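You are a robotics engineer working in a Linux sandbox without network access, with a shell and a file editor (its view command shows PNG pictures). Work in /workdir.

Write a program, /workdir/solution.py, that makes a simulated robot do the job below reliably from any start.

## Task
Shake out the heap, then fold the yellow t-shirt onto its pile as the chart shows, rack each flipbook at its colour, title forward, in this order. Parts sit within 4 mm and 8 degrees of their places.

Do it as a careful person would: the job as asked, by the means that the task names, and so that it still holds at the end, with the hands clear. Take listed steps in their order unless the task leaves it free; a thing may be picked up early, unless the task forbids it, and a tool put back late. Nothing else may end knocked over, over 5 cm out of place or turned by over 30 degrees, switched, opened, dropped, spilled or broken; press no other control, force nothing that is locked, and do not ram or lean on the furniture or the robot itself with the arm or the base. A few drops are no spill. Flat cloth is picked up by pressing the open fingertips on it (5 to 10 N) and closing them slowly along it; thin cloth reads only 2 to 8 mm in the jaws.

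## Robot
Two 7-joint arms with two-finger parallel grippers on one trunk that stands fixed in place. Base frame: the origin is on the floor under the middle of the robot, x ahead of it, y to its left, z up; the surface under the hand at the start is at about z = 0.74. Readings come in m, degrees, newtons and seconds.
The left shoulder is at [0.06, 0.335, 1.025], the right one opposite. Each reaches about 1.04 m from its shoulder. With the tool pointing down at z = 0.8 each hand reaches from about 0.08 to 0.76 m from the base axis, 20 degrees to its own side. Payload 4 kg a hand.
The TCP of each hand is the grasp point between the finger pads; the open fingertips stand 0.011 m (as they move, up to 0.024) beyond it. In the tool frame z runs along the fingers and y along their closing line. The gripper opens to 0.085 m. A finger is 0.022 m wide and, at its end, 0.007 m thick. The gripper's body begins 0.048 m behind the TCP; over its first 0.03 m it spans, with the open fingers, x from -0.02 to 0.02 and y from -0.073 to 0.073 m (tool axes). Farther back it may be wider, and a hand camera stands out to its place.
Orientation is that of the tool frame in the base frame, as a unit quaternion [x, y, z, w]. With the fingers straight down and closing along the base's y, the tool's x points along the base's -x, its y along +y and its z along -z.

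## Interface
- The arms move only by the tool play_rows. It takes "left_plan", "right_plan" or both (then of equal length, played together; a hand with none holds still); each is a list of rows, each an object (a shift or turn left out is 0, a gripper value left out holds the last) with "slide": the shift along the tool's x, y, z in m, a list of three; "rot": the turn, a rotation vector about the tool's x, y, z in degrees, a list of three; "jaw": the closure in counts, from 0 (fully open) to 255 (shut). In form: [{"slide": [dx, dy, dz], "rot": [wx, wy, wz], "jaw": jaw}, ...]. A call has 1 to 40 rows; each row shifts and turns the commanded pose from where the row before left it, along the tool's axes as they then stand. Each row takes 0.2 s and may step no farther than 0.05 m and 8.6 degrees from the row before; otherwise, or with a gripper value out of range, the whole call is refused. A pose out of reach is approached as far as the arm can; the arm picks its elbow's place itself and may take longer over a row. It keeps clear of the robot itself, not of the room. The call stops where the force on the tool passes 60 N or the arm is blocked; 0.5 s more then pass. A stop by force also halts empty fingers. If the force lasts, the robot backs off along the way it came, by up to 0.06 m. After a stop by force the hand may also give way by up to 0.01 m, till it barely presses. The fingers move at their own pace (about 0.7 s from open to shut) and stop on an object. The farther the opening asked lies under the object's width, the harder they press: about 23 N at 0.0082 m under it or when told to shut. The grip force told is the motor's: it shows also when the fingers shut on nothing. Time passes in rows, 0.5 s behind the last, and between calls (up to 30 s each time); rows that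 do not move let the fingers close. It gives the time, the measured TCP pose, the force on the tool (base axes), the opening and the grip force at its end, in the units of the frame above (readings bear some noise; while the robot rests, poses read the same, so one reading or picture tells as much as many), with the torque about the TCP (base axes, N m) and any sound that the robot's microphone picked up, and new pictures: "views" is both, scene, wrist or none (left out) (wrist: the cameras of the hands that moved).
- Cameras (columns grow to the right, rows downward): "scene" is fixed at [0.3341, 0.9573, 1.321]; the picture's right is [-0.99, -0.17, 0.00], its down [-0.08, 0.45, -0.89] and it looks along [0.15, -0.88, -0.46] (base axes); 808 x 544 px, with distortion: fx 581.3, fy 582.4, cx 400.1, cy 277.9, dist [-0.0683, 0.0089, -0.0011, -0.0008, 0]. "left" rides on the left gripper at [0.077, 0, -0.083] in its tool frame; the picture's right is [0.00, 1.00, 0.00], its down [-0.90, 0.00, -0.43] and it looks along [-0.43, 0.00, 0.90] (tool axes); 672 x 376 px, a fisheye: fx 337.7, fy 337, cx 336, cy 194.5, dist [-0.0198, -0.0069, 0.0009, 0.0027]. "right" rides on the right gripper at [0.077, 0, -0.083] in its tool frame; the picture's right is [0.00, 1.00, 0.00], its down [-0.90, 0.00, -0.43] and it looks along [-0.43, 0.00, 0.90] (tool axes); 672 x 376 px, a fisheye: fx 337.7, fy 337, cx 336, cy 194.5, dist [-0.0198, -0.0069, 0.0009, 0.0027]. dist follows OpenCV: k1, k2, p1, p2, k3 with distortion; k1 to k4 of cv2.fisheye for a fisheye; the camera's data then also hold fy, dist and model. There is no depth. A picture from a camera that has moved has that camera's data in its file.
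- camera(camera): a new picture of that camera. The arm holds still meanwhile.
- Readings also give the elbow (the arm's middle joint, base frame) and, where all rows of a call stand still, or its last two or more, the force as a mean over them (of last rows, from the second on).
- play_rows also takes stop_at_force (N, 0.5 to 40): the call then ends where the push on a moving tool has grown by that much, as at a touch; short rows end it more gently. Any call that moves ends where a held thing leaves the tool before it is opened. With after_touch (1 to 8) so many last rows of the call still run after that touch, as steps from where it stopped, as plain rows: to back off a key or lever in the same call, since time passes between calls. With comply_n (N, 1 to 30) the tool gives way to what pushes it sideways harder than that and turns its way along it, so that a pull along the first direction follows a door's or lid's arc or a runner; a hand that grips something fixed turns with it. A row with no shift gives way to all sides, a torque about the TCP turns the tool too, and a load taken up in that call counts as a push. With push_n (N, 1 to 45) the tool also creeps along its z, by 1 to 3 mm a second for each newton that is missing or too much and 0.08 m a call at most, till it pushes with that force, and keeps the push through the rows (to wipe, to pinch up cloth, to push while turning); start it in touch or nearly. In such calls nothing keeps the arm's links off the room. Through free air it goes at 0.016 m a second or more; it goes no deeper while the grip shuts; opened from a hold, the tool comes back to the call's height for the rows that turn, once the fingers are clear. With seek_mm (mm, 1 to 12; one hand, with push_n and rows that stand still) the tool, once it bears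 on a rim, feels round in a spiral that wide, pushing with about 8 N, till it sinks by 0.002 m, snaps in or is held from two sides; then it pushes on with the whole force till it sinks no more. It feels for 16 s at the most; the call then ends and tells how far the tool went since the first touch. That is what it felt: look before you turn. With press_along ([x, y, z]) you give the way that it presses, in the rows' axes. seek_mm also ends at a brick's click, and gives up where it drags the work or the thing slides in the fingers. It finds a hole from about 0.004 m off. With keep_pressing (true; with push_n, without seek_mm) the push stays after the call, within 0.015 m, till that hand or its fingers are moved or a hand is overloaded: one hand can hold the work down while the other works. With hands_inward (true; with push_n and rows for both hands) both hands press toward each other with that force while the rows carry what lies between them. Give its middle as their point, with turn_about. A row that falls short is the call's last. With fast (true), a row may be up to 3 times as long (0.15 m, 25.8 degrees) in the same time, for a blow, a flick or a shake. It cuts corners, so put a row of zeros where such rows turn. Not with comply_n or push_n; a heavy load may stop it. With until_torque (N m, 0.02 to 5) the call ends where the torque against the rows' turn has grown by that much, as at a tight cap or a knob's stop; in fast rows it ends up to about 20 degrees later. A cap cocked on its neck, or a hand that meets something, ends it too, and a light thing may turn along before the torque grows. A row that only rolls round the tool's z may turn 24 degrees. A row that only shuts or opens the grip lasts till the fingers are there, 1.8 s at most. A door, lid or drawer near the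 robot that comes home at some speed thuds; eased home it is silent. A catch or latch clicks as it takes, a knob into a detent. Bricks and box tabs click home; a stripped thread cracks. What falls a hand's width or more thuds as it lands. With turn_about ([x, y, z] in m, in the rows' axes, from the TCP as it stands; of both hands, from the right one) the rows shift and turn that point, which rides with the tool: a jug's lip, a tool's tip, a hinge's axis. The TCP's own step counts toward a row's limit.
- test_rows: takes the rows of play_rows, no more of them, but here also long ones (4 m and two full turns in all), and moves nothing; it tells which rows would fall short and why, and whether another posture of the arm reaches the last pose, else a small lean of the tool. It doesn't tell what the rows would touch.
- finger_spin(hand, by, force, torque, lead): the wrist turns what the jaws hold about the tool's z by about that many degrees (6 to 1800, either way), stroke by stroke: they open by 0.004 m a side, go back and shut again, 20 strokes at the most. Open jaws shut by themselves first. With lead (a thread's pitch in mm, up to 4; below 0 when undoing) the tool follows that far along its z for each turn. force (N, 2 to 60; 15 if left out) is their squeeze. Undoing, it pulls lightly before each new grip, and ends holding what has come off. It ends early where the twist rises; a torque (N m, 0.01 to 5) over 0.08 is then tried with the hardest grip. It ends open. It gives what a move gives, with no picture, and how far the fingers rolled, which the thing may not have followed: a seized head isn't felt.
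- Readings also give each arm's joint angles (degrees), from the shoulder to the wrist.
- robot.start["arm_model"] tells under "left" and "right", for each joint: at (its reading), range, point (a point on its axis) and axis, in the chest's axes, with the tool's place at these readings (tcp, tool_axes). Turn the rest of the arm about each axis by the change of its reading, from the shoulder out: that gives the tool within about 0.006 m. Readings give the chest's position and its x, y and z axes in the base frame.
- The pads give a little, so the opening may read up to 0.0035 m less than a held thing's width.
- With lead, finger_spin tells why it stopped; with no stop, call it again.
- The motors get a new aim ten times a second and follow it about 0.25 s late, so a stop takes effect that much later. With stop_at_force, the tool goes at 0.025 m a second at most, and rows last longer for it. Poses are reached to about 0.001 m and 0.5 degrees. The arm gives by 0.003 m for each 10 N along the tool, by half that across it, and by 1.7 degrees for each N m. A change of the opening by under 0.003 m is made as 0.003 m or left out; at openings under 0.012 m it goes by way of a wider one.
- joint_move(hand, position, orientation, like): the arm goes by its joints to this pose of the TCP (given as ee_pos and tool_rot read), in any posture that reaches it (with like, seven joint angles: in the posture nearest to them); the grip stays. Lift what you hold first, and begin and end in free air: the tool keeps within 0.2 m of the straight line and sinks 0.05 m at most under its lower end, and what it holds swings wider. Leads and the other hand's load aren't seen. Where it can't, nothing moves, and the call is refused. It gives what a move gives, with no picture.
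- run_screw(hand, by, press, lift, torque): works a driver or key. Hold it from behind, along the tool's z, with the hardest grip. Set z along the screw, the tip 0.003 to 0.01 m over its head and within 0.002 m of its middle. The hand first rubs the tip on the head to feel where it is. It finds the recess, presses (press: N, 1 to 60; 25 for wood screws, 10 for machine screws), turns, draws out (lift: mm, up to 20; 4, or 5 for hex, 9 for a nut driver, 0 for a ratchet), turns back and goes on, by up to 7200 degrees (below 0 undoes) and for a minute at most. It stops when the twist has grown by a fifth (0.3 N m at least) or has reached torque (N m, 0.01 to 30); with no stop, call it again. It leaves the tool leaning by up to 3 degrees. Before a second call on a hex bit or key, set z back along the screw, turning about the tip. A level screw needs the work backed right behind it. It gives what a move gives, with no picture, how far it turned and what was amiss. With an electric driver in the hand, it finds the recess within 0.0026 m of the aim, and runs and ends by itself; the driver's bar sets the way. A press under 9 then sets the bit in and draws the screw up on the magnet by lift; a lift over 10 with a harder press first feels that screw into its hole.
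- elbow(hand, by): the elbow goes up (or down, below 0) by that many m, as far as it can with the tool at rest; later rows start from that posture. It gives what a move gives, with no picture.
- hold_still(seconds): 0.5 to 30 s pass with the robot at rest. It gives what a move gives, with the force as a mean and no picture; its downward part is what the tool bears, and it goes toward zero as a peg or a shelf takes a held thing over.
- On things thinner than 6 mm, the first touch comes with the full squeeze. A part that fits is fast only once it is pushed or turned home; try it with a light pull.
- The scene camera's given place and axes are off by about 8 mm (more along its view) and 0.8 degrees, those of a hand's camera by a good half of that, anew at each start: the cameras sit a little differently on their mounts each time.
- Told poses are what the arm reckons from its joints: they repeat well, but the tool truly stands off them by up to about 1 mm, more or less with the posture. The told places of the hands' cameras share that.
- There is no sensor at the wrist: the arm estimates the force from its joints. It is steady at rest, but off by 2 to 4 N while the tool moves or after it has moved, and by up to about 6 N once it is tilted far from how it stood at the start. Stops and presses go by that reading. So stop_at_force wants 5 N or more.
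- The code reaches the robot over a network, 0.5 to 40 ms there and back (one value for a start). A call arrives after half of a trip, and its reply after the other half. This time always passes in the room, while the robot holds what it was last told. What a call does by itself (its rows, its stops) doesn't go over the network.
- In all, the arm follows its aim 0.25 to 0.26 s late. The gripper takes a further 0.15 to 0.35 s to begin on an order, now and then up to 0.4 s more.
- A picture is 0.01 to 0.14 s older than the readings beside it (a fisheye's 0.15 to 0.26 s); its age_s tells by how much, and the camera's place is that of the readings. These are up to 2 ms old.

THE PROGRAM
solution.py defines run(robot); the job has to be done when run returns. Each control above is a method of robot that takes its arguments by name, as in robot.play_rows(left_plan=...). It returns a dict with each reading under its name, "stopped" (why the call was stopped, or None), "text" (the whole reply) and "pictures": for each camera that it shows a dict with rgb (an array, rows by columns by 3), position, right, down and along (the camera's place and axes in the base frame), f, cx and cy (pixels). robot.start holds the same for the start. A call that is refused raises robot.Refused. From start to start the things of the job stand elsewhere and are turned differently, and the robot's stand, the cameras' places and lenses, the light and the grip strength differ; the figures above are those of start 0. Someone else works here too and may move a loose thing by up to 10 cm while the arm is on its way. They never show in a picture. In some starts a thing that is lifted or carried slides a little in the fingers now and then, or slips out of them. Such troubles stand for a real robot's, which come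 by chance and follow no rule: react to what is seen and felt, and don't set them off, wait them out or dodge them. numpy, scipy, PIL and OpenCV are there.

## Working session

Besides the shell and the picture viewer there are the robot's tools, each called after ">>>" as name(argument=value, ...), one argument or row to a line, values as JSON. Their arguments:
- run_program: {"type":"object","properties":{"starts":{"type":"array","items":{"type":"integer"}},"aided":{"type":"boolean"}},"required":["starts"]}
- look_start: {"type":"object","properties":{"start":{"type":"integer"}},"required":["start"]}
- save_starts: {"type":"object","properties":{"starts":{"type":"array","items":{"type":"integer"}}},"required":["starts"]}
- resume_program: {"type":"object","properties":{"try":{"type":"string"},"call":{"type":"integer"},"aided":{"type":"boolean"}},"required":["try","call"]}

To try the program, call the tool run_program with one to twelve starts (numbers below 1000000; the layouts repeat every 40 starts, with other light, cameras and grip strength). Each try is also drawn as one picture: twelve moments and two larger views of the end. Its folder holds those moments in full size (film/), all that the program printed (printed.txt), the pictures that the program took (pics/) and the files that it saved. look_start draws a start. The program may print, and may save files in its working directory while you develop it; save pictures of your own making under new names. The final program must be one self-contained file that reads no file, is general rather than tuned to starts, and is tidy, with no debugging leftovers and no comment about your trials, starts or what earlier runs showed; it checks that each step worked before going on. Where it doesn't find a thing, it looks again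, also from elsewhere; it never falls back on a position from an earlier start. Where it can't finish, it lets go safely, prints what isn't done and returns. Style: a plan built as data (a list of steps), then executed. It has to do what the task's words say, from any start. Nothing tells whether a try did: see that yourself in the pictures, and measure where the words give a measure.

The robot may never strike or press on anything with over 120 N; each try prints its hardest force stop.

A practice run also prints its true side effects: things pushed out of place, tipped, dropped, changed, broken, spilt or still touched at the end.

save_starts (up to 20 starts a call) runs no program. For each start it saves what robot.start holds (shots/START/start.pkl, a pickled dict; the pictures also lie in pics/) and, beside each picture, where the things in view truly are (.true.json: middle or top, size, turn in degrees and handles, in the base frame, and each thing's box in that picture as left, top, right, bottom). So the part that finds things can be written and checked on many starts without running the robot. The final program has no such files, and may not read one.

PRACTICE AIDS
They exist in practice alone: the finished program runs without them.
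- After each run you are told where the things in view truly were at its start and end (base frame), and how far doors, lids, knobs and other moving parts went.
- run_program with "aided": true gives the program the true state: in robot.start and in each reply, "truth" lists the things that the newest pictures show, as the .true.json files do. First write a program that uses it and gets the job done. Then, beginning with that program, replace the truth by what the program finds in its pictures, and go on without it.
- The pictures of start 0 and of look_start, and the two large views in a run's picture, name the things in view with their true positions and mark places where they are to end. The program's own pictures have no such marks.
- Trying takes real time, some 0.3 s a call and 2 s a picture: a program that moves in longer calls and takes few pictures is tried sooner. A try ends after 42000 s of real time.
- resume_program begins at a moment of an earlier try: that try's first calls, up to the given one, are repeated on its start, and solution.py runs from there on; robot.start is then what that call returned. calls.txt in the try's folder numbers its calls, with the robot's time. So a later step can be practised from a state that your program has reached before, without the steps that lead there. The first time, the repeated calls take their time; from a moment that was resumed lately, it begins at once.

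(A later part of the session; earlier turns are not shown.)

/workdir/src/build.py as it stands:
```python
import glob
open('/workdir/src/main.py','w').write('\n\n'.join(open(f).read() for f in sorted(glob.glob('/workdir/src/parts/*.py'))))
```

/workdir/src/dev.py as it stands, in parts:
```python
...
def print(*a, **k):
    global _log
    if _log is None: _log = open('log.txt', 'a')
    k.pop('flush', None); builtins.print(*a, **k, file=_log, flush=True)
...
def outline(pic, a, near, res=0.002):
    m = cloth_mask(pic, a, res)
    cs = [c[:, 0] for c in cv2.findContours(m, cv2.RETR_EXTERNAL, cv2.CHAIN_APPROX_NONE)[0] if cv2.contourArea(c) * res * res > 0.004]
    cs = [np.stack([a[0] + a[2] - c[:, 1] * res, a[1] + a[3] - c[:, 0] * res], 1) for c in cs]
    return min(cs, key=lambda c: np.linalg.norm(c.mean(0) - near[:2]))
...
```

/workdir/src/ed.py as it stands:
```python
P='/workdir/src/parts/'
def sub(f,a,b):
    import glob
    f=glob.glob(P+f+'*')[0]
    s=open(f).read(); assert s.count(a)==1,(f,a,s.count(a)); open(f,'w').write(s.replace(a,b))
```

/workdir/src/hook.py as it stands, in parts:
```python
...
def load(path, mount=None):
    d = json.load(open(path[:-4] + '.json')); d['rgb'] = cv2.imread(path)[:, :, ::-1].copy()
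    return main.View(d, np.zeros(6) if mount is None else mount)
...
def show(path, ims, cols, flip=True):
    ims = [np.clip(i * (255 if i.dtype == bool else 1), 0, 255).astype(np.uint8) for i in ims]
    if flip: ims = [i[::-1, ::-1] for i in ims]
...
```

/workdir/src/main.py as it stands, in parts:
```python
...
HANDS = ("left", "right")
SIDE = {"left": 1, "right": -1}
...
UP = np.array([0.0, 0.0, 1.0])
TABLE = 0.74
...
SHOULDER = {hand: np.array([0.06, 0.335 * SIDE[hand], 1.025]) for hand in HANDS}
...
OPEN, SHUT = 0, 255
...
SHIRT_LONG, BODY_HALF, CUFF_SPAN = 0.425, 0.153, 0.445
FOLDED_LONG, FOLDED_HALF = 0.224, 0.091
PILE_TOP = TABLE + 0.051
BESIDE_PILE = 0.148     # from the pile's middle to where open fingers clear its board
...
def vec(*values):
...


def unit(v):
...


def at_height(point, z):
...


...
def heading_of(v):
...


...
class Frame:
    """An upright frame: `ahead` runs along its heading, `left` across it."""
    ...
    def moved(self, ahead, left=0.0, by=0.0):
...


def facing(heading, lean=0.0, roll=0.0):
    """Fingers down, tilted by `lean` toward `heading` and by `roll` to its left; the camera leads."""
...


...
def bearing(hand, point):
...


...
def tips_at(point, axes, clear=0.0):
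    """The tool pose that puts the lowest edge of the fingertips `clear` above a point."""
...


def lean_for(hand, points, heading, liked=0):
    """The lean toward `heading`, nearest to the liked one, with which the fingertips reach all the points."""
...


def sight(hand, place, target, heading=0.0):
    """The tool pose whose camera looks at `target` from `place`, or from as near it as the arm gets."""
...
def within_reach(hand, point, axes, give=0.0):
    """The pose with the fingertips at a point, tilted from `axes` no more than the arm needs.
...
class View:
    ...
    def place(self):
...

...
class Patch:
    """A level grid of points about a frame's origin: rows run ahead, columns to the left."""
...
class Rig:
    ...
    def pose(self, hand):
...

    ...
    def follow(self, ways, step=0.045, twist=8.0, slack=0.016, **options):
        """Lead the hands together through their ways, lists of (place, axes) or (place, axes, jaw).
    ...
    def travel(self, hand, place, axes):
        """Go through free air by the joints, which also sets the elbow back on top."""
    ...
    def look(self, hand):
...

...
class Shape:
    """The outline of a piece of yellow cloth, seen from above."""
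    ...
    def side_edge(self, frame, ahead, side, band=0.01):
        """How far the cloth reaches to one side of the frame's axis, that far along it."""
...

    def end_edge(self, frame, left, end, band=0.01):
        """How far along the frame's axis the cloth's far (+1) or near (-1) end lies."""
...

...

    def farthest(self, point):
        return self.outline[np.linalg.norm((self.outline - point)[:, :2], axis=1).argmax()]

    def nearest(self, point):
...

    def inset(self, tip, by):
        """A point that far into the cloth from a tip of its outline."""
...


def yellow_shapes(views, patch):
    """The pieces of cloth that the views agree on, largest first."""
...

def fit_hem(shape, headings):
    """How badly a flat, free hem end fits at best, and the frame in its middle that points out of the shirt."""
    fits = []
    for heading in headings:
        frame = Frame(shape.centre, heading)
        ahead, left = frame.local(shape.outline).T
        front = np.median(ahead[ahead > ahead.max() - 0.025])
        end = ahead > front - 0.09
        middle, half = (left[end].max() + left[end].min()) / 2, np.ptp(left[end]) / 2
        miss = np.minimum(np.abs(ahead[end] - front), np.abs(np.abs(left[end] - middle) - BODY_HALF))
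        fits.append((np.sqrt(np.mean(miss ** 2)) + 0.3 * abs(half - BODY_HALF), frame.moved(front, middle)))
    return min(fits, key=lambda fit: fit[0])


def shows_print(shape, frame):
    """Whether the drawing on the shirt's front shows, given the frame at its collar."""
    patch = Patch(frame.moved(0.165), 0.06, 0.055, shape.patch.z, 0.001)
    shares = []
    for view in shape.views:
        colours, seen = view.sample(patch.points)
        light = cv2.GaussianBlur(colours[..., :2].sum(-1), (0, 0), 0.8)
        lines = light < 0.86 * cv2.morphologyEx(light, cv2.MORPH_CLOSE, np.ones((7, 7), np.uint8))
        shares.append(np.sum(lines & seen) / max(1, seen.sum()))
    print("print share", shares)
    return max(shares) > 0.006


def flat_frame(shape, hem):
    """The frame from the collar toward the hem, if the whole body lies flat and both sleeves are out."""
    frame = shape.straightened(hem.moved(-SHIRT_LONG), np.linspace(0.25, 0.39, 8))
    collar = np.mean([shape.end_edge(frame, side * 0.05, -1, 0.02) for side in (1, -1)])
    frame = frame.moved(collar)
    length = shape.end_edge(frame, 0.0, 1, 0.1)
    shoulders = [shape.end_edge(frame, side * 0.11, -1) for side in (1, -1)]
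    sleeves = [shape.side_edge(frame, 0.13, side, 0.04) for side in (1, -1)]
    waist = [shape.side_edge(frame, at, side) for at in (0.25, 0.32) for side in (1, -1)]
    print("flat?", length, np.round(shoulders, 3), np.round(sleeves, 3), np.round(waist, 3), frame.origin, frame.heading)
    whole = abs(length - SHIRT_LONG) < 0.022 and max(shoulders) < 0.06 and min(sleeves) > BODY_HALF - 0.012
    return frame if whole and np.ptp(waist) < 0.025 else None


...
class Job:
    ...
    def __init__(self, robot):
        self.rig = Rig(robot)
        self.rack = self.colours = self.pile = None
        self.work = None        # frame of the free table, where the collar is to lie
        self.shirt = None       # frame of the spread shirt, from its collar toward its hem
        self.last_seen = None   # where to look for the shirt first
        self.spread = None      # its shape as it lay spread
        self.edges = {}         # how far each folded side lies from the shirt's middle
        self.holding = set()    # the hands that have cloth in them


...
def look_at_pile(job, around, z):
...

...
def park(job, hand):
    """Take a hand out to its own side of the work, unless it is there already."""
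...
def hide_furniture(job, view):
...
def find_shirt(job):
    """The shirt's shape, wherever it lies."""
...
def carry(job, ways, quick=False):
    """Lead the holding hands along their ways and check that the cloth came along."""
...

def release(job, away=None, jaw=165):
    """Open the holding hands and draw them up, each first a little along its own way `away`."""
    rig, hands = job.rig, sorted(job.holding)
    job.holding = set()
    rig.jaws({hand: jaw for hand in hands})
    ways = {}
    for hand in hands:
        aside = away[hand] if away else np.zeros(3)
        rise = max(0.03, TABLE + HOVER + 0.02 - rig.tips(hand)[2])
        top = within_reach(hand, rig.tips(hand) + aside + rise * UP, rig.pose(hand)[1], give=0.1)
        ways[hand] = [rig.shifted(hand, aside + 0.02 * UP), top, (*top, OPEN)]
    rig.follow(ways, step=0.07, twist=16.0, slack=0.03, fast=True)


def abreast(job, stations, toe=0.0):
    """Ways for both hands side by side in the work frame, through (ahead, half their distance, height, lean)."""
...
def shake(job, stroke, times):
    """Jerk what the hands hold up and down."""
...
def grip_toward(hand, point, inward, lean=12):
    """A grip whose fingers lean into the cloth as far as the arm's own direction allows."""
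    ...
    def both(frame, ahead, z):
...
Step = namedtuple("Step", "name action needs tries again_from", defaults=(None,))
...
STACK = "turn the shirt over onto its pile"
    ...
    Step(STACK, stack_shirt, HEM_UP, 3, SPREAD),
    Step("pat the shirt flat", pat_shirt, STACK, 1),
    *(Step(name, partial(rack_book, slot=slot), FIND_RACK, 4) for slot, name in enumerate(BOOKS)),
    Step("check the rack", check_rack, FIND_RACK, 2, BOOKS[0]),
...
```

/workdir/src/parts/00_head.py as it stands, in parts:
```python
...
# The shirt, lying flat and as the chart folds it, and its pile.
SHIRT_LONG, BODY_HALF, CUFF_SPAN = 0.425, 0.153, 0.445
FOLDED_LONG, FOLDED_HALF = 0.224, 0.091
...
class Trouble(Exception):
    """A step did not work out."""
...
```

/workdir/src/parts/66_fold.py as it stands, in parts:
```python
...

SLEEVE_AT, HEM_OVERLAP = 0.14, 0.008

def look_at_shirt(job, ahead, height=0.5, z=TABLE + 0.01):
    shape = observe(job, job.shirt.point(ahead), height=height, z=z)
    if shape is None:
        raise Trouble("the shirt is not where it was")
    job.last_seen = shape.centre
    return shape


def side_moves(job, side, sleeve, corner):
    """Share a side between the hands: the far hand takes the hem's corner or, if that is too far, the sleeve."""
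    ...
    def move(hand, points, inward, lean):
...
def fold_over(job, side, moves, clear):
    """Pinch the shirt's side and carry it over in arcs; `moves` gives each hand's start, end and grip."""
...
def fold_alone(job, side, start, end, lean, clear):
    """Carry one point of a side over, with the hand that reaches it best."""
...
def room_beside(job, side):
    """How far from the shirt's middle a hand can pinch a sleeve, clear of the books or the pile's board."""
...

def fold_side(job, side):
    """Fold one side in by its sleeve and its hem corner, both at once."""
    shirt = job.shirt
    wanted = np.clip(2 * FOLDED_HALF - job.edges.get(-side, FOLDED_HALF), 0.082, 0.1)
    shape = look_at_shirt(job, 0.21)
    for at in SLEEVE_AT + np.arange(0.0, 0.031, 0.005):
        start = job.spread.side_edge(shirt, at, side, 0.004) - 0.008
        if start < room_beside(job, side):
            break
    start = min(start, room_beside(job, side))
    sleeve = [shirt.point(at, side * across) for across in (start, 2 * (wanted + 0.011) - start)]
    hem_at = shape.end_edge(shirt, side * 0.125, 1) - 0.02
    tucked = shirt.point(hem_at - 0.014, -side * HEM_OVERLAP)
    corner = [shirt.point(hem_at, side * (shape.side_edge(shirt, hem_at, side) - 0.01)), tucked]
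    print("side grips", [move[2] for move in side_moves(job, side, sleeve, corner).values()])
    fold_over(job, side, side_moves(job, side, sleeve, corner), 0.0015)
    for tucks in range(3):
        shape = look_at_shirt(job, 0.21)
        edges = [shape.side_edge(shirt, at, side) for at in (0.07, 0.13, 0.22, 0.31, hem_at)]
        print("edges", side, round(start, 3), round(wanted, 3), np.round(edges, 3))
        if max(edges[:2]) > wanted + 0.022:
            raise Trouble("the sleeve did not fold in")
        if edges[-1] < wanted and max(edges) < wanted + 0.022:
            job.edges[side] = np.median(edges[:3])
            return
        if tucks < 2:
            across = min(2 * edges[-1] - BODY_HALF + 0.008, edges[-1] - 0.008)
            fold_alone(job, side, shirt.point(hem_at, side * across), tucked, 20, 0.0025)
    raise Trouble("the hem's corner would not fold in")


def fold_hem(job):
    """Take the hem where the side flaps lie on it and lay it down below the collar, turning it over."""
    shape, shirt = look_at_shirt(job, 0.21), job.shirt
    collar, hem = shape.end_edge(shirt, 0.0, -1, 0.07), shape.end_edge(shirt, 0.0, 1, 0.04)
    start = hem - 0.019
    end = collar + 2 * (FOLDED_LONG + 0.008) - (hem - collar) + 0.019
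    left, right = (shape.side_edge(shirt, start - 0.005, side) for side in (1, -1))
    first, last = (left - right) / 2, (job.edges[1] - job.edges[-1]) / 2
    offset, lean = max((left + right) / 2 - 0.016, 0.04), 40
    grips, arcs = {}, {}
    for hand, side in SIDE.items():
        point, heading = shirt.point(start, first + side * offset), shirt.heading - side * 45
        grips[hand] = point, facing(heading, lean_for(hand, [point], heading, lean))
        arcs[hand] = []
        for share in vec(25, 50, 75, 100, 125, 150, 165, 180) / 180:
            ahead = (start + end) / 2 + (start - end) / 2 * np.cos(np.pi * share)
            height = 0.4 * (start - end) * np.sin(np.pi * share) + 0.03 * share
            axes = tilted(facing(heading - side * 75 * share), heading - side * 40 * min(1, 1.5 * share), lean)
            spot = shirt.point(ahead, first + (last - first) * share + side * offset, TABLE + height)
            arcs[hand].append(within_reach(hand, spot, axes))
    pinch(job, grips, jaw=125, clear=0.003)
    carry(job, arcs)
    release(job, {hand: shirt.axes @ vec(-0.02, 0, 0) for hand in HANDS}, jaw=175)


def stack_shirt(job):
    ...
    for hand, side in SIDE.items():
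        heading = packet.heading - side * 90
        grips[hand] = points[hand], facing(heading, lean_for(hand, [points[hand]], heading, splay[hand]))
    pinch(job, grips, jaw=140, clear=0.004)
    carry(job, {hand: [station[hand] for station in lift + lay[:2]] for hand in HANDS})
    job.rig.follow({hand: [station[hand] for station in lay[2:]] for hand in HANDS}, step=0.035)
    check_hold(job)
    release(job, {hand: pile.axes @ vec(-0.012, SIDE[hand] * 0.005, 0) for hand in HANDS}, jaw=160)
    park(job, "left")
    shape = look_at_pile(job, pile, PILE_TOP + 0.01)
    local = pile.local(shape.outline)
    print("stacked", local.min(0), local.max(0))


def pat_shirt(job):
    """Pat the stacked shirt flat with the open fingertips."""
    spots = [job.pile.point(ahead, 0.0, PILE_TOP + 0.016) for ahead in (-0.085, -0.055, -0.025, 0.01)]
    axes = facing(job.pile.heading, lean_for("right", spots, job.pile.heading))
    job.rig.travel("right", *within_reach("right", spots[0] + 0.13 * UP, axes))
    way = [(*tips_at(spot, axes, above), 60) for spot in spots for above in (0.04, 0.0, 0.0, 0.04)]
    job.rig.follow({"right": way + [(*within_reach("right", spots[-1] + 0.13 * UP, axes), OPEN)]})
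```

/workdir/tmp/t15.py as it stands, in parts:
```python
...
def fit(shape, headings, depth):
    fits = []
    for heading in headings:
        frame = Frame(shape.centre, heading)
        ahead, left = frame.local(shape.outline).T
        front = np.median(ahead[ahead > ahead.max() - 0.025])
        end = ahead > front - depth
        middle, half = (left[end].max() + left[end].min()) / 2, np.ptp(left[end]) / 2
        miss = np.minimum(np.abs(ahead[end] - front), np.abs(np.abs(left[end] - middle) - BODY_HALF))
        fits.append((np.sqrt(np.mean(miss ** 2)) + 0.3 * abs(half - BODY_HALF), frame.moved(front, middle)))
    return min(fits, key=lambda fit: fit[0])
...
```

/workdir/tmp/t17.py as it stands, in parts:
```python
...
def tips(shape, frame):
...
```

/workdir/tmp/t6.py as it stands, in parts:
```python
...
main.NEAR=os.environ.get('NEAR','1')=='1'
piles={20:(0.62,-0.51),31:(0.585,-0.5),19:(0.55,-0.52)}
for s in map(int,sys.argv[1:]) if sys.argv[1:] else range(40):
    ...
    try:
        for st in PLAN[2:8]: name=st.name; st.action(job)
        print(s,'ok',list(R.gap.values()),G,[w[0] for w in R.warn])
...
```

```bash
cd /workdir; cp -r src/parts tmp/parts_025; cat > src/parts/64_spread.py <<'E'
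# ---------------------------------------------------------------- shaking out and spreading

PATIENCE = 1000.0       # seconds after which no new round of spreading begins


def loose_tip(job, shape):
    """Where to take hold: the far tip of a shirt that is laid out, or the end of a heap's long axis."""
    offsets = (shape.inside - shape.centre)[:, :2]
    axis = np.linalg.eigh(np.cov(offsets.T))[1][:, 1]
    axis *= np.sign(axis @ vec(-1.0, 1.0))
    local = Frame(shape.centre, heading_of(axis)).local(shape.outline)
    if shape.area > 0.045 or np.ptp(local[:, 0]) > 0.3:
        ahead, left = job.work.local(shape.outline).T
        beyond = np.maximum(ahead - 0.44, np.linalg.norm(shape.outline - SHOULDER["right"], axis=1) - 0.98)
        return shape.inset(shape.outline[(ahead - 0.5 * left - 10 * np.maximum(beyond, 0)).argmax()], 0.022)
    rim = shape.outline[(np.abs(local[:, 1] + 0.008) < 0.012) & (local[:, 0] > 0)]
    return at_height(rim.mean(0) - 0.012 * unit(rim.mean(0) - shape.centre), TABLE)


def off_board(job, point):
    """The point, moved to the left as far as the fingers need to clear the pile's board."""
    ahead, left = job.pile.local(point)
    return job.pile.point(ahead, max(left, BESIDE_PILE + 0.004)) if abs(ahead) < 0.17 and left > 0.09 else point


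def glance(job, ahead):
    """The shape of the shirt that the right hand holds on the table, as the left hand sees it."""
    rig, work = job.rig, job.work
    job.last_seen = work.point(ahead, -0.05)
    rig.move({"left": sight("left", work.point(ahead - 0.02, 0.11, TABLE + 0.42), work.point(ahead, 0.05))},
             step=0.07, twist=14.0, fast=True)
    view = hide_furniture(job, rig.look("left"))
    shapes = yellow_shapes([view], Patch(work.moved(ahead, -0.03), 0.25, 0.33, TABLE + 0.004, 0.002))
    if not shapes:
        raise Trouble("the held shirt is not to be seen")
    return shapes[0]


def shake_and_drag(job, shape, point):
    """Shake the shirt by one point in the right hand and drag it out long across the table."""
    def aloft(ahead, left, height, lean):
        spot = job.work.point(ahead, left, TABLE + height)
        return within_reach("right", spot, facing(bearing("right", spot), lean), give=0.2)

    grip = grip_toward("right", off_board(job, point), shape.centre - point, 15)
    lift = [within_reach("right", grip[0] + 0.25 * UP, grip[1], give=0.1), aloft(0.33, -0.05, 0.52, 50)]
    drag = [aloft(0.33, 0.16, 0.48, 45), aloft(0.37, -0.2, 0.09, 15), aloft(0.37, -0.3, 0.045, 15)]
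    park(job, "left")
    pinch(job, {"right": grip})
    carry(job, {"right": lift})
    shake(job, 0.11, 2)
    carry(job, {"right": drag})


def shake_and_lay(job, half):
    """Shake the shirt between both hands, `half` to each side, and lay it down toward the robot."""
    rig = job.rig
    lift = {hand: [within_reach(hand, rig.tips(hand) + 0.11 * UP, rig.pose(hand)[1], give=0.04)] for hand in HANDS}
    hang = abreast(job, [(0.36, half, 0.4, 30)], toe=10)
    lay = abreast(job, [(0.42, half, 0.31, 30), (0.16, half - 0.02, 0.08, 15), (0.075, min(half, 0.18), 0.025, 10)], toe=10)
    carry(job, {hand: lift[hand] + hang[hand] for hand in HANDS})
    shake(job, 0.09, 2)
    carry(job, lay)


def shake_out(job, shape, point):
    """Keep one point in the right hand while the left takes tips, until the shirt has hung by both cuffs."""
    rig, work = job.rig, job.work
    shake_and_drag(job, shape, point)
    shape = glance(job, 0.34)
    tip = shape.inset(shape.farthest(rig.tips("right")), 0.024)
    grip, half = grip_toward("left", tip, tip - SHOULDER["left"], 10), np.inf
    for lays in range(3):
        pinch(job, {"left": grip})
        half = min(half, np.linalg.norm(rig.tips("left") - rig.tips("right")) / 2 + (0.03 if lays else 0.004))
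        shake_and_lay(job, half)
        held = rig.tips("left")
        release(job, jaw=140, hands=["left"])
        shape = glance(job, 0.24)
        miss, hem = fit_hem(shape, work.heading + np.arange(-14, 15, 2), 0.16)
        corners = [np.linalg.norm((shape.outline - hem.point(0, side * BODY_HALF))[:, :2], axis=1).min() for side in (1, -1)]
        far = shape.outline[work.local(shape.outline)[:, 0].argmax()]
        print("lay", lays, round(half, 3), "miss", round(miss, 4), np.round(corners, 3), work.local(far), work.local(shape.centre))
        if miss < 0.011 and max(corners) < 0.019:
            break
        if miss < 0.018:
            tip = shape.inset(shape.nearest(held), 0.008)
        elif lays == 0 and work.local(far)[1] > work.local(shape.centre)[1]:
            corner = shape.farthest(rig.tips("right"), near=far)
            tip = shape.inset(corner, 0.024)
        else:
            break
        grip = grip_toward("left", tip, shape.centre - tip)
    release(job, jaw=140)


def lay_by_hem(job, shape, hem):
    """Lift the shirt by its hem corners, shake it and lay it down away from the robot."""
    local, grips = hem.local(shape.outline), {}
    for hand, side in SIDE.items():
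        ahead, left = local[(local[:, 0] + side * local[:, 1] - 9 * (local[:, 0] < -0.07)).argmax()]
        point = hem.point(ahead - 0.02, left - side * 0.02)
        heading = (hem.heading + bearing(hand, point)) / 2
        grips[hand] = point, facing(heading, lean_for(hand, [point], heading, 15))
    half = np.linalg.norm(grips["left"][0] - grips["right"][0]) / 2 + 0.003
    start = np.mean([job.work.local(point)[0] for point, _ in grips.values()])
    lift = abreast(job, [(start - 0.05, half, 0.12, 15), (0.17, half, 0.46, 15)])
    lay = abreast(job, [(0.0, half, 0.42, 5), (0.32, half, 0.07, 20), (0.415, half, 0.006, 20)])
    pinch(job, grips, clear=0.0015)
    carry(job, lift)
    shake(job, 0.06, 1)
    carry(job, lay)
    release(job)
    job.last_seen = job.work.point(0.2)


def spread_shirt(job):
    """Look, and take the next step toward a shirt that lies flat, face down, with its collar near."""
    work, hem_lays = job.work, 0
    while job.rig.state["time"] < PATIENCE:
        shape = find_shirt(job)
        miss, hem = fit_hem(shape, work.heading + np.arange(-50, 51, 2), 0.09)
        print("hem miss", miss, hem.heading)
        flat = flat_frame(shape, hem) if miss < 0.013 else None
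        if flat and shows_print(shape, flat):
            cuff = shape.outline[flat.local(shape.outline)[:, 1].argmax()]
            shake_out(job, shape, shape.inset(cuff, 0.018))
            hem_lays = 0
        elif flat and abs(flat.heading - work.heading) < 8 and abs(work.local(flat.point(SLEEVE_AT))[1]) < 0.022:
            job.shirt, job.spread = flat, shape
            return
        elif miss < 0.013 and hem_lays < 2:
            lay_by_hem(job, shape, hem)
            hem_lays += 1
        else:
            shake_out(job, shape, loose_tip(job, shape))
            hem_lays = 0
    raise Trouble("the shirt would not lie flat")
E
cd src; python3 - <<'E'
from ed import sub
sub('50','''    def farthest(self, point):
        return self.outline[np.linalg.norm((self.outline - point)[:, :2], axis=1).argmax()]
''','''    def farthest(self, point, near=None):
        """The outline's farthest spot from a point; with `near`, of its part about that place."""
        part = self.outline if near is None else self.outline[np.linalg.norm(self.outline - near, axis=1) < 0.1]
        return part[np.linalg.norm((part - point)[:, :2], axis=1).argmax()]
''')
sub('50','def fit_hem(shape, headings):','def fit_hem(shape, headings, depth):')
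sub('50','front - 0.09','front - depth')
sub('50','min(sleeves) > BODY_HALF - 0.012','min(sleeves) > BODY_HALF + 0.01')
sub('50','''def shows_print(''','''def through_collar(shape, frame):
    """The shirt's frame, turned about its hem to start midway between the collar's tips where both show."""
    local = frame.local(shape.outline)
    parts = [local[np.abs(side * local[:, 1] - COLLAR_HALF) < 0.032] for side in (1, -1)]
    if not all(len(part) for part in parts):
        return frame
    left, right = (part[part[:, 0] < part[:, 0].min() + 0.003].mean(0) for part in parts)
    middle = frame.point(*(left + right) / 2)
    plausible = np.linalg.norm(left - right - (0.0, 2 * COLLAR_HALF)) < 0.018 and abs(left[0]) < 0.04
    return Frame(middle, heading_of(frame.point(SHIRT_LONG) - middle)) if plausible else frame


def shows_print(''')
sub('00','SHIRT_LONG, BODY_HALF, CUFF_SPAN = 0.425, 0.153, 0.445','SHIRT_LONG, BODY_HALF, COLLAR_HALF, SLEEVE_AT = 0.425, 0.153, 0.05, 0.14')
sub('60','''        self.edges = {}         # how far each folded side lies from the shirt's middle
''','')
sub('62','''def release(job, away=None, jaw=165):
    """Open the holding hands and draw them up, each first a little along its own way `away`."""
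    rig, hands = job.rig, sorted(job.holding)
    job.holding = set()
''','''def release(job, away=None, jaw=165, hands=None):
    """Open the holding hands and draw them up, each first a little along its own way `away`."""
    rig, hands = job.rig, hands or sorted(job.holding)
    job.holding -= set(hands)
''')
sub('66','SLEEVE_AT, HEM_OVERLAP = 0.14, 0.008','''SIDE_FOLD_AT = 0.086    # from the shirt's middle
FOLD_SLACK = 0.02       # the cloth that the bend of a side fold takes up
HEM_OVERLAP = 0.008''')
sub('66','''    job.last_seen = shape.centre
    return shape
''','''    job.last_seen, job.shirt = shape.centre, through_collar(shape, job.shirt)
    return shape
''')
s=open('/workdir/src/parts/66_fold.py').read()
a=s.index('def fold_side('); b=s.index('def fold_hem(')
s=s[:a]+'''def fold_side(job, side):
    """Fold one side in by its sleeve and its hem corner, both at once."""
    shape, shirt = look_at_shirt(job, 0.21), job.shirt
    start = min(job.spread.side_edge(shirt, SLEEVE_AT, side, 0.004) - 0.008, room_beside(job, side))
    sleeve = [shirt.point(SLEEVE_AT, side * across) for across in (start, 2 * (SIDE_FOLD_AT + FOLD_SLACK) - start)]
    hem_at = shape.end_edge(shirt, side * 0.125, 1) - 0.02
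    tucked = shirt.point(hem_at - 0.014, -side * HEM_OVERLAP)
    corner = [shirt.point(hem_at, side * (shape.side_edge(shirt, hem_at, side) - 0.01)), tucked]
    print("side grips", [move[2] for move in side_moves(job, side, sleeve, corner).values()])
    fold_over(job, side, side_moves(job, side, sleeve, corner), 0.0015)
    for tucks in range(3):
        shape, shirt = look_at_shirt(job, 0.21), job.shirt
        along, across = (shirt.local(shape.outline) * (1, side)).T
        widest = (across * (along < 0.24)).argmax()
        hem_edge = shape.side_edge(shirt, hem_at, side)
        print("edges", side, round(start, 3), np.round([shape.side_edge(shirt, at, side) for at in (0.07, 0.13, 0.22, 0.31, hem_at)], 3), round(across[widest], 3))
        if across[widest] > SIDE_FOLD_AT + 0.03:
            tuck = [shirt.point(along[widest], side * at) for at in (across[widest] - 0.008, 0.02)]
        elif hem_edge > SIDE_FOLD_AT + 0.005:
            tuck = [shirt.point(hem_at, side * min(2 * hem_edge - BODY_HALF + 0.008, hem_edge - 0.008)), tucked]
        else:
            return
        if tucks < 2:
            fold_alone(job, side, *tuck, 20, 0.0025)
    raise Trouble("the side would not stay folded in")


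'''+s[b:]
open('/workdir/src/parts/66_fold.py','w').write(s)
sub('66','''    first, last = (left - right) / 2, (job.edges[1] - job.edges[-1]) / 2
''','''    first = (left - right) / 2
    last = (shape.side_edge(shirt, 0.1, 1, 0.04) - shape.side_edge(shirt, 0.1, -1, 0.04)) / 2
''')
sub('66','''    park(job, "left")
    shape = look_at_pile(job, pile, PILE_TOP + 0.01)
    local = pile.local(shape.outline)
    print("stacked", local.min(0), local.max(0))
''','')
s=open('/workdir/src/parts/66_fold.py').read()
s=s[:s.index('def pat_shirt(')]+'''def pat_shirt(job, jaw, above):
    """Pat the stacked shirt flat with the fingertips, down to `above` the pile."""
    spots = [job.pile.point(ahead, 0.0, PILE_TOP + above) for ahead in (0.04, 0.01, -0.02, -0.05, -0.08)]
    axes = facing(job.pile.heading, lean_for("right", spots, job.pile.heading))
    park(job, "left")
    job.rig.travel("right", *within_reach("right", spots[0] + 0.13 * UP, axes))
    way = [(*tips_at(spot, axes, clear), jaw) for spot in spots for clear in (0.04, 0.0, 0.0, 0.04)]
    job.rig.follow({"right": way + [(*within_reach("right", spots[-1] + 0.13 * UP, axes), OPEN)]})


def check_stack(job):
    park(job, "left")
    shape = look_at_pile(job, job.pile, PILE_TOP + 0.012)
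    if shape is None:
        raise Trouble("the pile is not to be seen")
    local = job.pile.local(shape.outline)
    print("stacked", local.min(0), local.max(0))
    if (np.abs(local).max(0) - (FOLDED_LONG / 2, FOLDED_HALF)).max() > 0.025:
        raise Trouble("the shirt hangs over its pile")
'''
open('/workdir/src/parts/66_fold.py','w').write(s)
sub('90','''    Step("pat the shirt flat", pat_shirt, STACK, 1),
''','''    Step("pat the middle flat", partial(pat_shirt, jaw=170, above=0.016), STACK, 1),
    Step("pat the sides flat", partial(pat_shirt, jaw=OPEN, above=0.014), STACK, 1),
    Step("pat the whole flat", partial(pat_shirt, jaw=90, above=0.011), STACK, 1),
    Step("check that the shirt lies square on its pile", check_stack, STACK, 1),
''')
E
python3 build.py; cat > dry.py <<'E'
"""dry run: synthetic shapes"""
from hook import *
def poly(frame, pts):
    return [frame.point(a, l) for a, l in pts]
def mirror(h): return h + [(a, -l) for a, l in h[::-1]]
def states(job):
    w = job.work
    heap = Frame(job.last_seen, 45)
    S = {}
    S['heap'] = poly(heap, [(0.085*np.cos(t), 0.11*np.sin(t)) for t in np.linspace(0, 2*np.pi, 30)])
    S['strip'] = poly(w, [(0.37,-0.27),(0.45,-0.1),(0.36,0.14),(0.34,0.14),(0.28,-0.1),(0.35,-0.27)])
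    S['D'] = poly(w, [(0.08,0.21),(0.28,0.07),(0.3,0.1),(0.4,0.09),(0.35,-0.13),(0.28,-0.22),(0.08,-0.22),(0.1,0)])
    S['M'] = poly(w, [(a,-l) for a,l in [(0.08,0.21),(0.28,0.07),(0.3,0.1),(0.4,0.09),(0.35,-0.13),(0.28,-0.22),(0.08,-0.22),(0.1,0)]])
    S['S'] = poly(w, mirror([(0.09,0.2),(0.12,0.2),(0.16,0.155),(0.385,0.155)]))
    S['ear'] = poly(w, [(0.09,0.2),(0.12,0.2),(0.16,0.155),(0.34,0.155),(0.385,0.11),(0.385,-0.155),(0.16,-0.155),(0.12,-0.2),(0.09,-0.2)])
    f = w.moved(0.01, 0, 2)
    half = [(0.012,0),(0,.051),(.048,.142),(.09,.195),(.17,.205),(.19,.155),(.425,.153)]
    S['flat'] = poly(f, mirror(half))
    def one(h,s=0.088): return [(0.012,0),(0,.051),(.02,.085),(0.1,0.088),(0.13,s),(0.16,0.088),(.3,.08),(.425,h)]
    def two(a, b): return poly(f, a + [(x, -y) for x, y in b[::-1]])
    S['l0'], S['l1'], S['l2'] = two(one(0.11,0.14), half), two(one(0.11), half), two(one(0.058), half)
    S['r0'], S['r1'], S['r2'] = two(one(0.058), one(0.11,0.14)), two(one(0.058), one(0.11)), two(one(0.058), one(0.058))
    S['packet'] = poly(f, mirror([(0,.053),(.02,.086),(.215,.086)]))
    S['stacked'] = poly(job.pile, mirror([(-.112,.09),(.112,.09)]))
    return S
def fake(job, order):
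    S = states(job); now = [0]
    def shapes(views, patch):
        l = patch.frame.local(np.array(S[order[now[0]]]))
        cells = np.stack([(l[:,1]-patch.left[0])/patch.pitch, (l[:,0]-patch.ahead[0])/patch.pitch], 1)
        m = np.zeros(patch.points.shape[:2], np.uint8); cv2.fillPoly(m, [np.round(cells).astype(np.int32)], 1)
        return [Shape(patch, m > 0, views)] if m.any() else []
    main.yellow_shapes = shapes; main.has_cloth = lambda job, hand: True; main.shows_print = lambda *a: False
    if not hasattr(main, 'real_pinch'): main.real_pinch = main.pinch
    def pinch(job, grips, *a, **k):
        main.real_pinch(job, grips, *a, **k); now[0] += 1
    main.pinch = pinch
ORDER = os.environ.get('ORDER', 'heap strip S flat l2 r2 packet stacked').split()
E
cd ..; sed -i '/^main.NEAR/d; s/PLAN\[2:8\]/PLAN[2:11]/' tmp/t6.py; python3 tmp/t6.py 2>&1 | cut -c1-250 | sed "s/('left', 'carry<fold_hem')//; s/('right', 'carry<fold_hem')//"
```

```text
0 ok [0.12, 0.057, 0.01, 0.048, 0.575] [[(-18, 20), (22, 36)], [(22, 20), (-18, 20)]] [, , ('left', 'release<fold_hem'), ('right', 'release<fold_hem')]
1 ok [0.121, 0.054, 0.01, 0.048, 0.576] [[(-18, 20), (30, 46)], [(22, 20), (-26, 42)]] [, , ('left', 'release<fold_hem'), ('right', 'release<fold_hem')]
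2 ok [0.12, 0.044, 0.01, 0.048, 0.558] [[(-24, 20), (22, 15)], [(22, 11), (-18, 35)]] [, ('right', 'release<fold_hem')]
3 ok [0.12, 0.063, 0.01, 0.048, 0.576] [[(-18, 20), (22, 21)], [(22, 20), (-18, 33)]] [, , ('left', 'release<fold_hem'), ('right', 'release<fold_hem')]
4 ok [0.121, 0.065, 0.01, 0.048, 0.569] [[(-18, 20), (22, 15)], [(22, 20), (-26, 38)]] [, ('right', 'release<fold_hem')]
5 ok [0.12, 0.057, 0.01, 0.048, 0.576] [[(-18, 20), (22, 35)], [(22, 20), (-18, 35)]] [, , ('right', 'release<fold_hem')]
6 ok [0.119, 0.095, 0.01, 0.048, 0.576] [[(-18, 20), (22, 21)], [(22, 20), (-18, 18)]] [, ('left', 'release<fold_hem'), ('right', 'release<fold_hem')]
7 ok [0.121, 0.074, 0.01, 0.048, 0.576] [[(-18, 20), (22, 15)], [(22, 20), (-18, 29)]] []
8 ok [0.122, 0.066, 0.01, 0.048, 0.576] [[(-18, 20), (22, 15)], [(22, 20), (-18, 32)]] []
9 ok [0.12, 0.047, 0.01, 0.048, 0.556] [[(-23, 20), (22, 15)], [(22, 11), (-18, 34)]] [, ('right', 'release<fold_hem')]
10 ok [0.12, 0.063, 0.01, 0.048, 0.576] [[(-18, 20), (22, 21)], [(22, 20), (-18, 33)]] [, , ('left', 'release<fold_hem'), ('right', 'release<fold_hem')]
11 ok [0.122, 0.066, 0.01, 0.048, 0.576] [[(-18, 20), (22, 15)], [(22, 20), (-18, 32)]] []
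12 ok [0.119, 0.094, 0.01, 0.048, 0.576] [[(-18, 20), (22, 23)], [(22, 20), (-18, 16)]] [, ('left', 'release<fold_hem'), ('right', 'release<fold_hem')]
13 ok [0.12, 0.063, 0.01, 0.048, 0.576] [[(-18, 20), (22, 22)], [(22, 20), (-18, 33)]] [, , ('left', 'release<fold_hem'), ('right', 'release<fold_hem')]
14 ok [0.12, 0.057, 0.01, 0.048, 0.576] [[(-18, 20), (22, 37)], [(22, 20), (-18, 33)]] [, , ('right', 'release<fold_hem'), ('left', 'release<fold_hem')]
15 ok [0.121, 0.047, 0.01, 0.048, 0.576] [[(-18, 20), (22, 39)], [(22, 20), (-34, 49)]] [, , ('left', 'release<fold_hem'), ('right', 'release<fold_hem')]
16 ok [0.12, 0.063, 0.01, 0.048, 0.576] [[(-18, 20), (22, 22)], [(22, 20), (-18, 33)]] [, , ('left', 'release<fold_hem'), ('right', 'release<fold_hem')]
17 ok [0.12, 0.066, 0.01, 0.048, 0.576] [[(-18, 20), (22, 23)], [(22, 20), (-18, 32)]] [, , ('left', 'release<fold_hem'), ('right', 'release<fold_hem')]
18 turn the shirt over onto its pile the left hand cannot reach [ 0.63 -0.66  1.03] [0.144, 0.041, 0.016] [[(-27, 20), (22, 15)], [(-64, 55), (12, 25)]]
19 ok [0.122, 0.053, 0.01, 0.048, 0.574] [[(-18, 20), (22, 20)], [(-51, 40), (12, 25)]] [, , ('left', 'release<fold_hem'), ('right', 'release<fold_hem')]
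20 turn the shirt over onto its pile the left hand cannot reach [ 0.75 -0.45  1.03] [0.128, 0.054, 0.01] [[(-18, 20), (22, 29)], [(-48, 40), (12, 25)]]
21 ok [0.119, 0.061, 0.01, 0.048, 0.565] [[(-20, 20), (22, 15)], [(22, 11), (-18, 29)]] [, ('right', 'release<fold_hem')]
22 ok [0.12, 0.077, 0.01, 0.048, 0.567] [[(-18, 20), (22, 31)], [(22, 20), (-18, 23)]] [, , ('left', 'release<fold_hem'), ('right', 'release<fold_hem')]
23 ok [0.12, 0.063, 0.01, 0.048, 0.576] [[(-18, 20), (22, 22)], [(22, 20), (-18, 33)]] [, , ('left', 'release<fold_hem'), ('right', 'release<fold_hem')]
24 ok [0.126, 0.053, 0.01, 0.033, 0.373] [[(68, 40), (-8, 25)], [(32, 20), (-18, 15)]] [, ('left', 'release<fold_hem')]
25 ok [0.12, 0.047, 0.01, 0.048, 0.556] [[(-23, 20), (22, 15)], [(22, 11), (-18, 34)]] [, ('right', 'release<fold_hem')]
26 ok [0.12, 0.057, 0.01, 0.048, 0.576] [[(-18, 20), (22, 35)], [(22, 20), (-18, 35)]] [, , ('right', 'release<fold_hem')]
27 ok [0.12, 0.066, 0.01, 0.048, 0.576] [[(-18, 20), (22, 22)], [(22, 20), (-18, 32)]] [, , ('left', 'release<fold_hem'), ('right', 'release<fold_hem')]
28 ok [0.12, 0.052, 0.01, 0.048, 0.575] [[(-18, 20), (22, 40)], [(22, 20), (-18, 31)]] [, , ('right', 'release<fold_hem'), ('left', 'release<fold_hem')]
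29 ok [0.121, 0.049, 0.01, 0.048, 0.574] [[(-18, 20), (22, 15)], [(22, 20), (-26, 47)]] [, ('right', 'release<fold_hem')]
30 ok [0.122, 0.066, 0.01, 0.048, 0.576] [[(-18, 20), (22, 15)], [(22, 20), (-18, 32)]] []
31 ok [0.126, 0.064, 0.01, 0.048, 0.575] [[(-18, 20), (22, 33)], [(-46, 40), (12, 25)]] [, ('right', 'release<fold_hem')]
32 ok [0.102, 0.097, 0.01, 0.048, 0.576] [[(-18, 20), (22, 20)], [(22, 20), (-18, 18)]] [, ('right', 'release<fold_hem')]
33 ok [0.121, 0.055, 0.01, 0.048, 0.546] [[(-18, 20), (22, 15)], [(22, 20), (-26, 43)]] [, ('right', 'release<fold_hem')]
34 ok [0.122, 0.07, 0.01, 0.048, 0.539] [[(-21, 20), (22, 15)], [(22, 20), (-34, 45)]] [, ('right', 'release<fold_hem')]
35 ok [0.121, 0.06, 0.01, 0.048, 0.576] [[(-18, 20), (30, 41)], [(22, 20), (-18, 29)]] [, , ('right', 'release<fold_hem'), ('left', 'release<fold_hem')]
36 ok [0.12, 0.063, 0.01, 0.048, 0.576] [[(-18, 20), (22, 22)], [(22, 20), (-18, 33)]] [, , ('left', 'release<fold_hem'), ('right', 'release<fold_hem')]
37 ok [0.119, 0.034, 0.01, 0.047, 0.31] [[(71, 48), (-8, 25)], [(39, 20), (-18, 15)]] []
38 ok [0.12, 0.063, 0.01, 0.048, 0.576] [[(-18, 20), (22, 22)], [(22, 20), (-18, 33)]] [, , ('left', 'release<fold_hem'), ('right', 'release<fold_hem')]
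39 ok [0.118, 0.077, 0.01, 0.048, 0.543] [[(-18, 10), (22, 24)], [(22, 20), (-18, 15)]] [, ('left', 'release<fold_hem')]
```

```bash
cd /workdir; ls runs/020_start20 | head; python3 - <<'E'
import pickle,glob
for f in glob.glob('runs/020_start20/*.pkl'):
    d=pickle.load(open(f,'rb')); print(f,type(d))
    s=repr(d)
    import re
    print(set(re.findall(r"\{'name': 'shirt pile board'[^}]*?'yaw': [-\d.]+",s)))
E
grep -h "^pile" runs/02[345]_*/log.txt | cut -c1-90; ls -d runs/02[345]_* | tr '\n' ' '
```

```text
calls.txt
film
film.png
log.txt
pics
printed.txt
solution.py
pile [ 0.569  -0.3468  0.    ] -6.5 0.2180000000000001 0.18000000000000005
pile [ 0.5077 -0.4457  0.    ] -1.0 0.2190000000000001 0.1810000000000001
pile [ 0.3588 -0.5389  0.    ] -0.5 0.21900000000000008 0.18200000000000005
pile [ 0.5503 -0.2961  0.    ] -2.5 0.21930330148978935 0.1821766488674794
pile [ 0.5822 -0.4978  0.    ] -1.0 0.22000000000000008 0.18300000000000008
pile [ 0.4356 -0.3582  0.    ] 9.5 0.22000000000000008 0.18300000000000008
pile [ 0.417  -0.4292  0.    ] 5.0 0.21800000000000008 0.18100000000000008
pile [ 0.5088 -0.3013  0.    ] -1.0 0.21800000000000008 0.18100000000000005
pile [ 0.5074 -0.4465  0.    ] -1.0 0.2190000000000001 0.18000000000000008
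pile [ 0.5343 -0.508   0.    ] -5.5 0.21878222429909255 0.1818098127522134
pile [ 0.3591 -0.5378  0.    ] 0.0 0.219 0.18099999999999994
pile [ 0.4819 -0.3087  0.    ] 12.5 0.21800000000000008 0.18100000000000005
pile [ 0.3558 -0.0758  0.    ] 0.0 0.22 0.182
pile [ 0.5504 -0.2966  0.    ] -1.5 0.22000000000000008 0.18200000000000005
pile [ 0.4605 -0.4677  0.    ] 3.0 0.21800000000000014 0.18100000000000005
pile [ 0.5828 -0.4986  0.    ] -1.0 0.2200000000000001 0.18200000000000005
pile [0.3684 0.0063 0.    ] -0.5 0.2170000000000001 0.181
pile [ 0.3642 -0.2517  0.    ] 7.0 0.21900000000000008 0.18200000000000002
pile [ 0.4181 -0.4289  0.    ] 5.0 0.21900000000000006 0.18200000000000008
pile [ 0.4951 -0.4589  0.    ] 4.5 0.22000000000000008 0.18200000000000005
pile [ 0.4091 -0.3257  0.    ] 6.0 0.21800000000000008 0.18300000000000002
pile [ 0.5969 -0.4583  0.    ] -3.5 0.22000000000000008 0.18300000000000005
pile [ 0.3685 -0.4612  0.    ] 1.0 0.21800000000000008 0.1800000000000001
pile [ 0.5566 -0.3805  0.    ] 3.5 0.21800000000000008 0.18100000000000005
pile [ 0.4687 -0.5194  0.    ] 9.5 0.21900000000000014 0.1820000000000001
pile [ 0.4389 -0.3738  0.    ] 13.5 0.21900000000000008 0.18300000000000002
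pile [ 0.4402 -0.5221  0.    ] 3.0 0.22000000000000008 0.18200000000000005
pile [ 0.4365 -0.5937  0.    ] 2.5 0.2196425616541827 0.1818359923587084
pile [ 0.4228 -0.5137  0.    ] 0.0 0.21899999999999997 0.18199999999999994
pile [ 0.5222 -0.3869  0.    ] 3.0 0.2180000000000001 0.18200000000000005
pile [ 0.4003 -0.5493  0.    ] -3.5 0.22000000000000008 0.18200000000000008
runs/023_start1 runs/023_start13 runs/023_start2 runs/023_start28 runs/023_start31 runs/023_start39 runs/023_start6 runs/023_start7 runs/024_start0 runs/024_start13 runs/024_start19 runs/024_start2 runs/024_start22 runs/024_start24 runs/024_start28 runs/024_start3 runs/024_start31 runs/024_start37 runs/024_start39 runs/024_start7 runs/025_start10 runs/025_start12 runs/025_start15 runs/025_start21 runs/025_start26 runs/025_start29 runs/025_start32 runs/025_start33 runs/025_start34 runs/025_start4 runs/025_start5 runs/025_start9 
```

```bash
cd /workdir/src; python3 - <<'E'
from ed import sub
sub('66','''    def both(frame, ahead, z):
        return {hand: within_reach(hand, frame.point(ahead, side * half, z),
                                   facing(frame.heading - side * 90, splay[hand])) for hand, side in SIDE.items()}
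''','''    def both(frame, ahead, z):
        poses = {}
        for hand, side in SIDE.items():
            point = frame.point(ahead, side * half, z)
            lean = np.interp(np.linalg.norm(point - SHOULDER[hand]), (0.98, 1.04), (splay[hand], 0))
            poses[hand] = within_reach(hand, point, facing(frame.heading - side * 90, lean), give=0.02)
        return poses
''')
E
python3 build.py; cd ..; sed -i 's/piles={20:(0.62,-0.51),31:(0.585,-0.5),19:(0.55,-0.52)}/piles={20:(0.62,-0.51),31:(0.583,-0.498),19:(0.534,-0.508),34:(0.4365,-0.594),15:(0.597,-0.458),9:(0.4,-0.549)}/' tmp/t6.py; python3 tmp/t6.py 20 31 19 34 15 | cut -c1-250; ORDER='heap strip D ear S flat l0 l1 l2 r0 r1 r2 packet stacked' python3 tmp/t6.py 2>&1 | sed "s/('left', '[a-z]*<fold_hem')//g; s/('right', '[a-z]*<fold_hem')//g" | cut -c1-250;  ORDER='heap strip M strip S flat l2 r2 packet stacked' python3 tmp/t6.py 2>&1 | sed "s/('left', '[a-z]*<fold_hem')//g; s/('right', '[a-z]*<fold_hem')//g" | cut -c1-250 | grep -v "ok.*\[[, ]*\]$"
```

```text
20 ok [0.128, 0.054, 0.01, 0.048, 0.573] [[(-18, 20), (22, 29)], [(-48, 40), (12, 25)]] [('right', 'carry<fold_hem'), ('right', 'release<fold_hem')]
31 ok [0.126, 0.064, 0.01, 0.048, 0.575] [[(-18, 20), (22, 33)], [(-46, 40), (12, 25)]] [('right', 'carry<fold_hem'), ('right', 'release<fold_hem')]
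19 ok [0.122, 0.056, 0.01, 0.048, 0.574] [[(-18, 20), (22, 21)], [(22, 20), (-34, 55)]] [('right', 'carry<fold_hem'), ('left', 'carry<fold_hem'), ('left', 'release<fold_hem'), ('right', 'release<fold_hem')]
34 ok [0.122, 0.069, 0.01, 0.048, 0.544] [[(-21, 20), (22, 15)], [(22, 20), (-34, 47)]] [('right', 'carry<fold_hem'), ('right', 'release<fold_hem')]
15 ok [0.121, 0.05, 0.01, 0.048, 0.576] [[(-18, 20), (22, 38)], [(22, 20), (-34, 50)]] [('left', 'carry<fold_hem'), ('right', 'carry<fold_hem'), ('left', 'release<fold_hem'), ('right', 'release<fold_hem')]
0 ok [0.12, 0.057, 0.009, 0.048, 0.575] [[(-18, 20), (22, 36)], [(22, 20), (-18, 20)]] [, , , ]
1 ok [0.121, 0.054, 0.009, 0.048, 0.576] [[(-18, 20), (30, 46)], [(22, 20), (-26, 42)]] [, , , ]
2 ok [0.12, 0.044, 0.009, 0.048, 0.558] [[(-24, 20), (22, 15)], [(22, 11), (-18, 35)]] [, ]
3 ok [0.12, 0.063, 0.009, 0.048, 0.576] [[(-18, 20), (22, 21)], [(22, 20), (-18, 33)]] [, , , ]
4 ok [0.121, 0.065, 0.009, 0.048, 0.569] [[(-18, 20), (22, 15)], [(22, 20), (-26, 38)]] [, ]
5 ok [0.12, 0.057, 0.009, 0.048, 0.576] [[(-18, 20), (22, 35)], [(22, 20), (-18, 35)]] [, , ]
6 ok [0.119, 0.095, 0.009, 0.048, 0.576] [[(-18, 20), (22, 21)], [(22, 20), (-18, 18)]] [, , ]
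7 ok [0.121, 0.074, 0.009, 0.048, 0.576] [[(-18, 20), (22, 15)], [(22, 20), (-18, 29)]] []
8 ok [0.122, 0.066, 0.009, 0.048, 0.576] [[(-18, 20), (22, 15)], [(22, 20), (-18, 32)]] []
9 ok [0.12, 0.044, 0.009, 0.048, 0.561] [[(-24, 20), (22, 15)], [(22, 11), (-18, 35)]] [, ]
10 ok [0.12, 0.063, 0.009, 0.048, 0.576] [[(-18, 20), (22, 21)], [(22, 20), (-18, 33)]] [, , , ]
11 ok [0.122, 0.066, 0.009, 0.048, 0.576] [[(-18, 20), (22, 15)], [(22, 20), (-18, 32)]] []
12 ok [0.119, 0.094, 0.009, 0.048, 0.576] [[(-18, 20), (22, 23)], [(22, 20), (-18, 16)]] [, , ]
13 ok [0.12, 0.063, 0.009, 0.048, 0.576] [[(-18, 20), (22, 22)], [(22, 20), (-18, 33)]] [, , , ]
14 ok [0.12, 0.057, 0.009, 0.048, 0.576] [[(-18, 20), (22, 37)], [(22, 20), (-18, 33)]] [, , , ]
15 ok [0.121, 0.05, 0.009, 0.048, 0.576] [[(-18, 20), (22, 38)], [(22, 20), (-34, 50)]] [, , , ]
16 ok [0.12, 0.063, 0.009, 0.048, 0.576] [[(-18, 20), (22, 22)], [(22, 20), (-18, 33)]] [, , , ]
17 ok [0.12, 0.066, 0.009, 0.048, 0.576] [[(-18, 20), (22, 23)], [(22, 20), (-18, 32)]] [, , , ]
18 turn the shirt over onto its pile the left hand cannot reach [ 0.63 -0.66  1.03] [0.144, 0.041, 0.014] [[(-27, 20), (22, 15)], [(-64, 55), (12, 25)]]
19 ok [0.122, 0.056, 0.009, 0.048, 0.574] [[(-18, 20), (22, 21)], [(22, 20), (-34, 55)]] [, , , ]
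20 ok [0.128, 0.054, 0.009, 0.048, 0.573] [[(-18, 20), (22, 29)], [(-48, 40), (12, 25)]] [, ]
21 ok [0.119, 0.061, 0.009, 0.048, 0.565] [[(-20, 20), (22, 15)], [(22, 11), (-18, 29)]] [, ]
22 ok [0.12, 0.077, 0.009, 0.048, 0.567] [[(-18, 20), (22, 31)], [(22, 20), (-18, 23)]] [, , , ]
23 ok [0.12, 0.063, 0.009, 0.048, 0.576] [[(-18, 20), (22, 22)], [(22, 20), (-18, 33)]] [, , , ]
24 ok [0.126, 0.053, 0.009, 0.033, 0.373] [[(68, 40), (-8, 25)], [(32, 20), (-18, 15)]] [, ]
25 ok [0.12, 0.047, 0.009, 0.048, 0.556] [[(-23, 20), (22, 15)], [(22, 11), (-18, 34)]] [, ]
26 ok [0.12, 0.057, 0.009, 0.048, 0.576] [[(-18, 20), (22, 35)], [(22, 20), (-18, 35)]] [, , ]
27 ok [0.12, 0.066, 0.009, 0.048, 0.576] [[(-18, 20), (22, 22)], [(22, 20), (-18, 32)]] [, , , ]
28 ok [0.12, 0.052, 0.009, 0.048, 0.575] [[(-18, 20), (22, 40)], [(22, 20), (-18, 31)]] [, , , ]
29 ok [0.121, 0.048, 0.009, 0.048, 0.574] [[(-18, 20), (22, 15)], [(22, 20), (-26, 47)]] [, ]
30 ok [0.122, 0.066, 0.009, 0.048, 0.576] [[(-18, 20), (22, 15)], [(22, 20), (-18, 32)]] []
31 ok [0.126, 0.064, 0.009, 0.048, 0.575] [[(-18, 20), (22, 33)], [(-46, 40), (12, 25)]] [, ]
32 ok [0.102, 0.097, 0.009, 0.048, 0.576] [[(-18, 20), (22, 20)], [(22, 20), (-18, 18)]] [, , ]
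33 ok [0.121, 0.053, 0.009, 0.048, 0.546] [[(-18, 20), (22, 15)], [(22, 20), (-26, 44)]] [, ]
34 ok [0.122, 0.069, 0.009, 0.048, 0.544] [[(-21, 20), (22, 15)], [(22, 20), (-34, 47)]] [, ]
35 ok [0.121, 0.06, 0.009, 0.048, 0.576] [[(-18, 20), (30, 41)], [(22, 20), (-18, 29)]] [, , , ]
36 ok [0.12, 0.063, 0.009, 0.048, 0.576] [[(-18, 20), (22, 22)], [(22, 20), (-18, 33)]] [, , , ]
37 ok [0.119, 0.034, 0.009, 0.047, 0.31] [[(71, 48), (-8, 25)], [(38, 20), (-18, 15)]] []
38 ok [0.12, 0.063, 0.009, 0.048, 0.576] [[(-18, 20), (22, 22)], [(22, 20), (-18, 33)]] [, , , ]
39 ok [0.118, 0.077, 0.009, 0.048, 0.543] [[(-18, 10), (22, 24)], [(22, 20), (-18, 15)]] [, ]
18 turn the shirt over onto its pile the left hand cannot reach [ 0.63 -0.66  1.03] [0.169, 0.041, 0.016] [[(-27, 20), (22, 15)], [(-64, 55), (12, 25)]]
```

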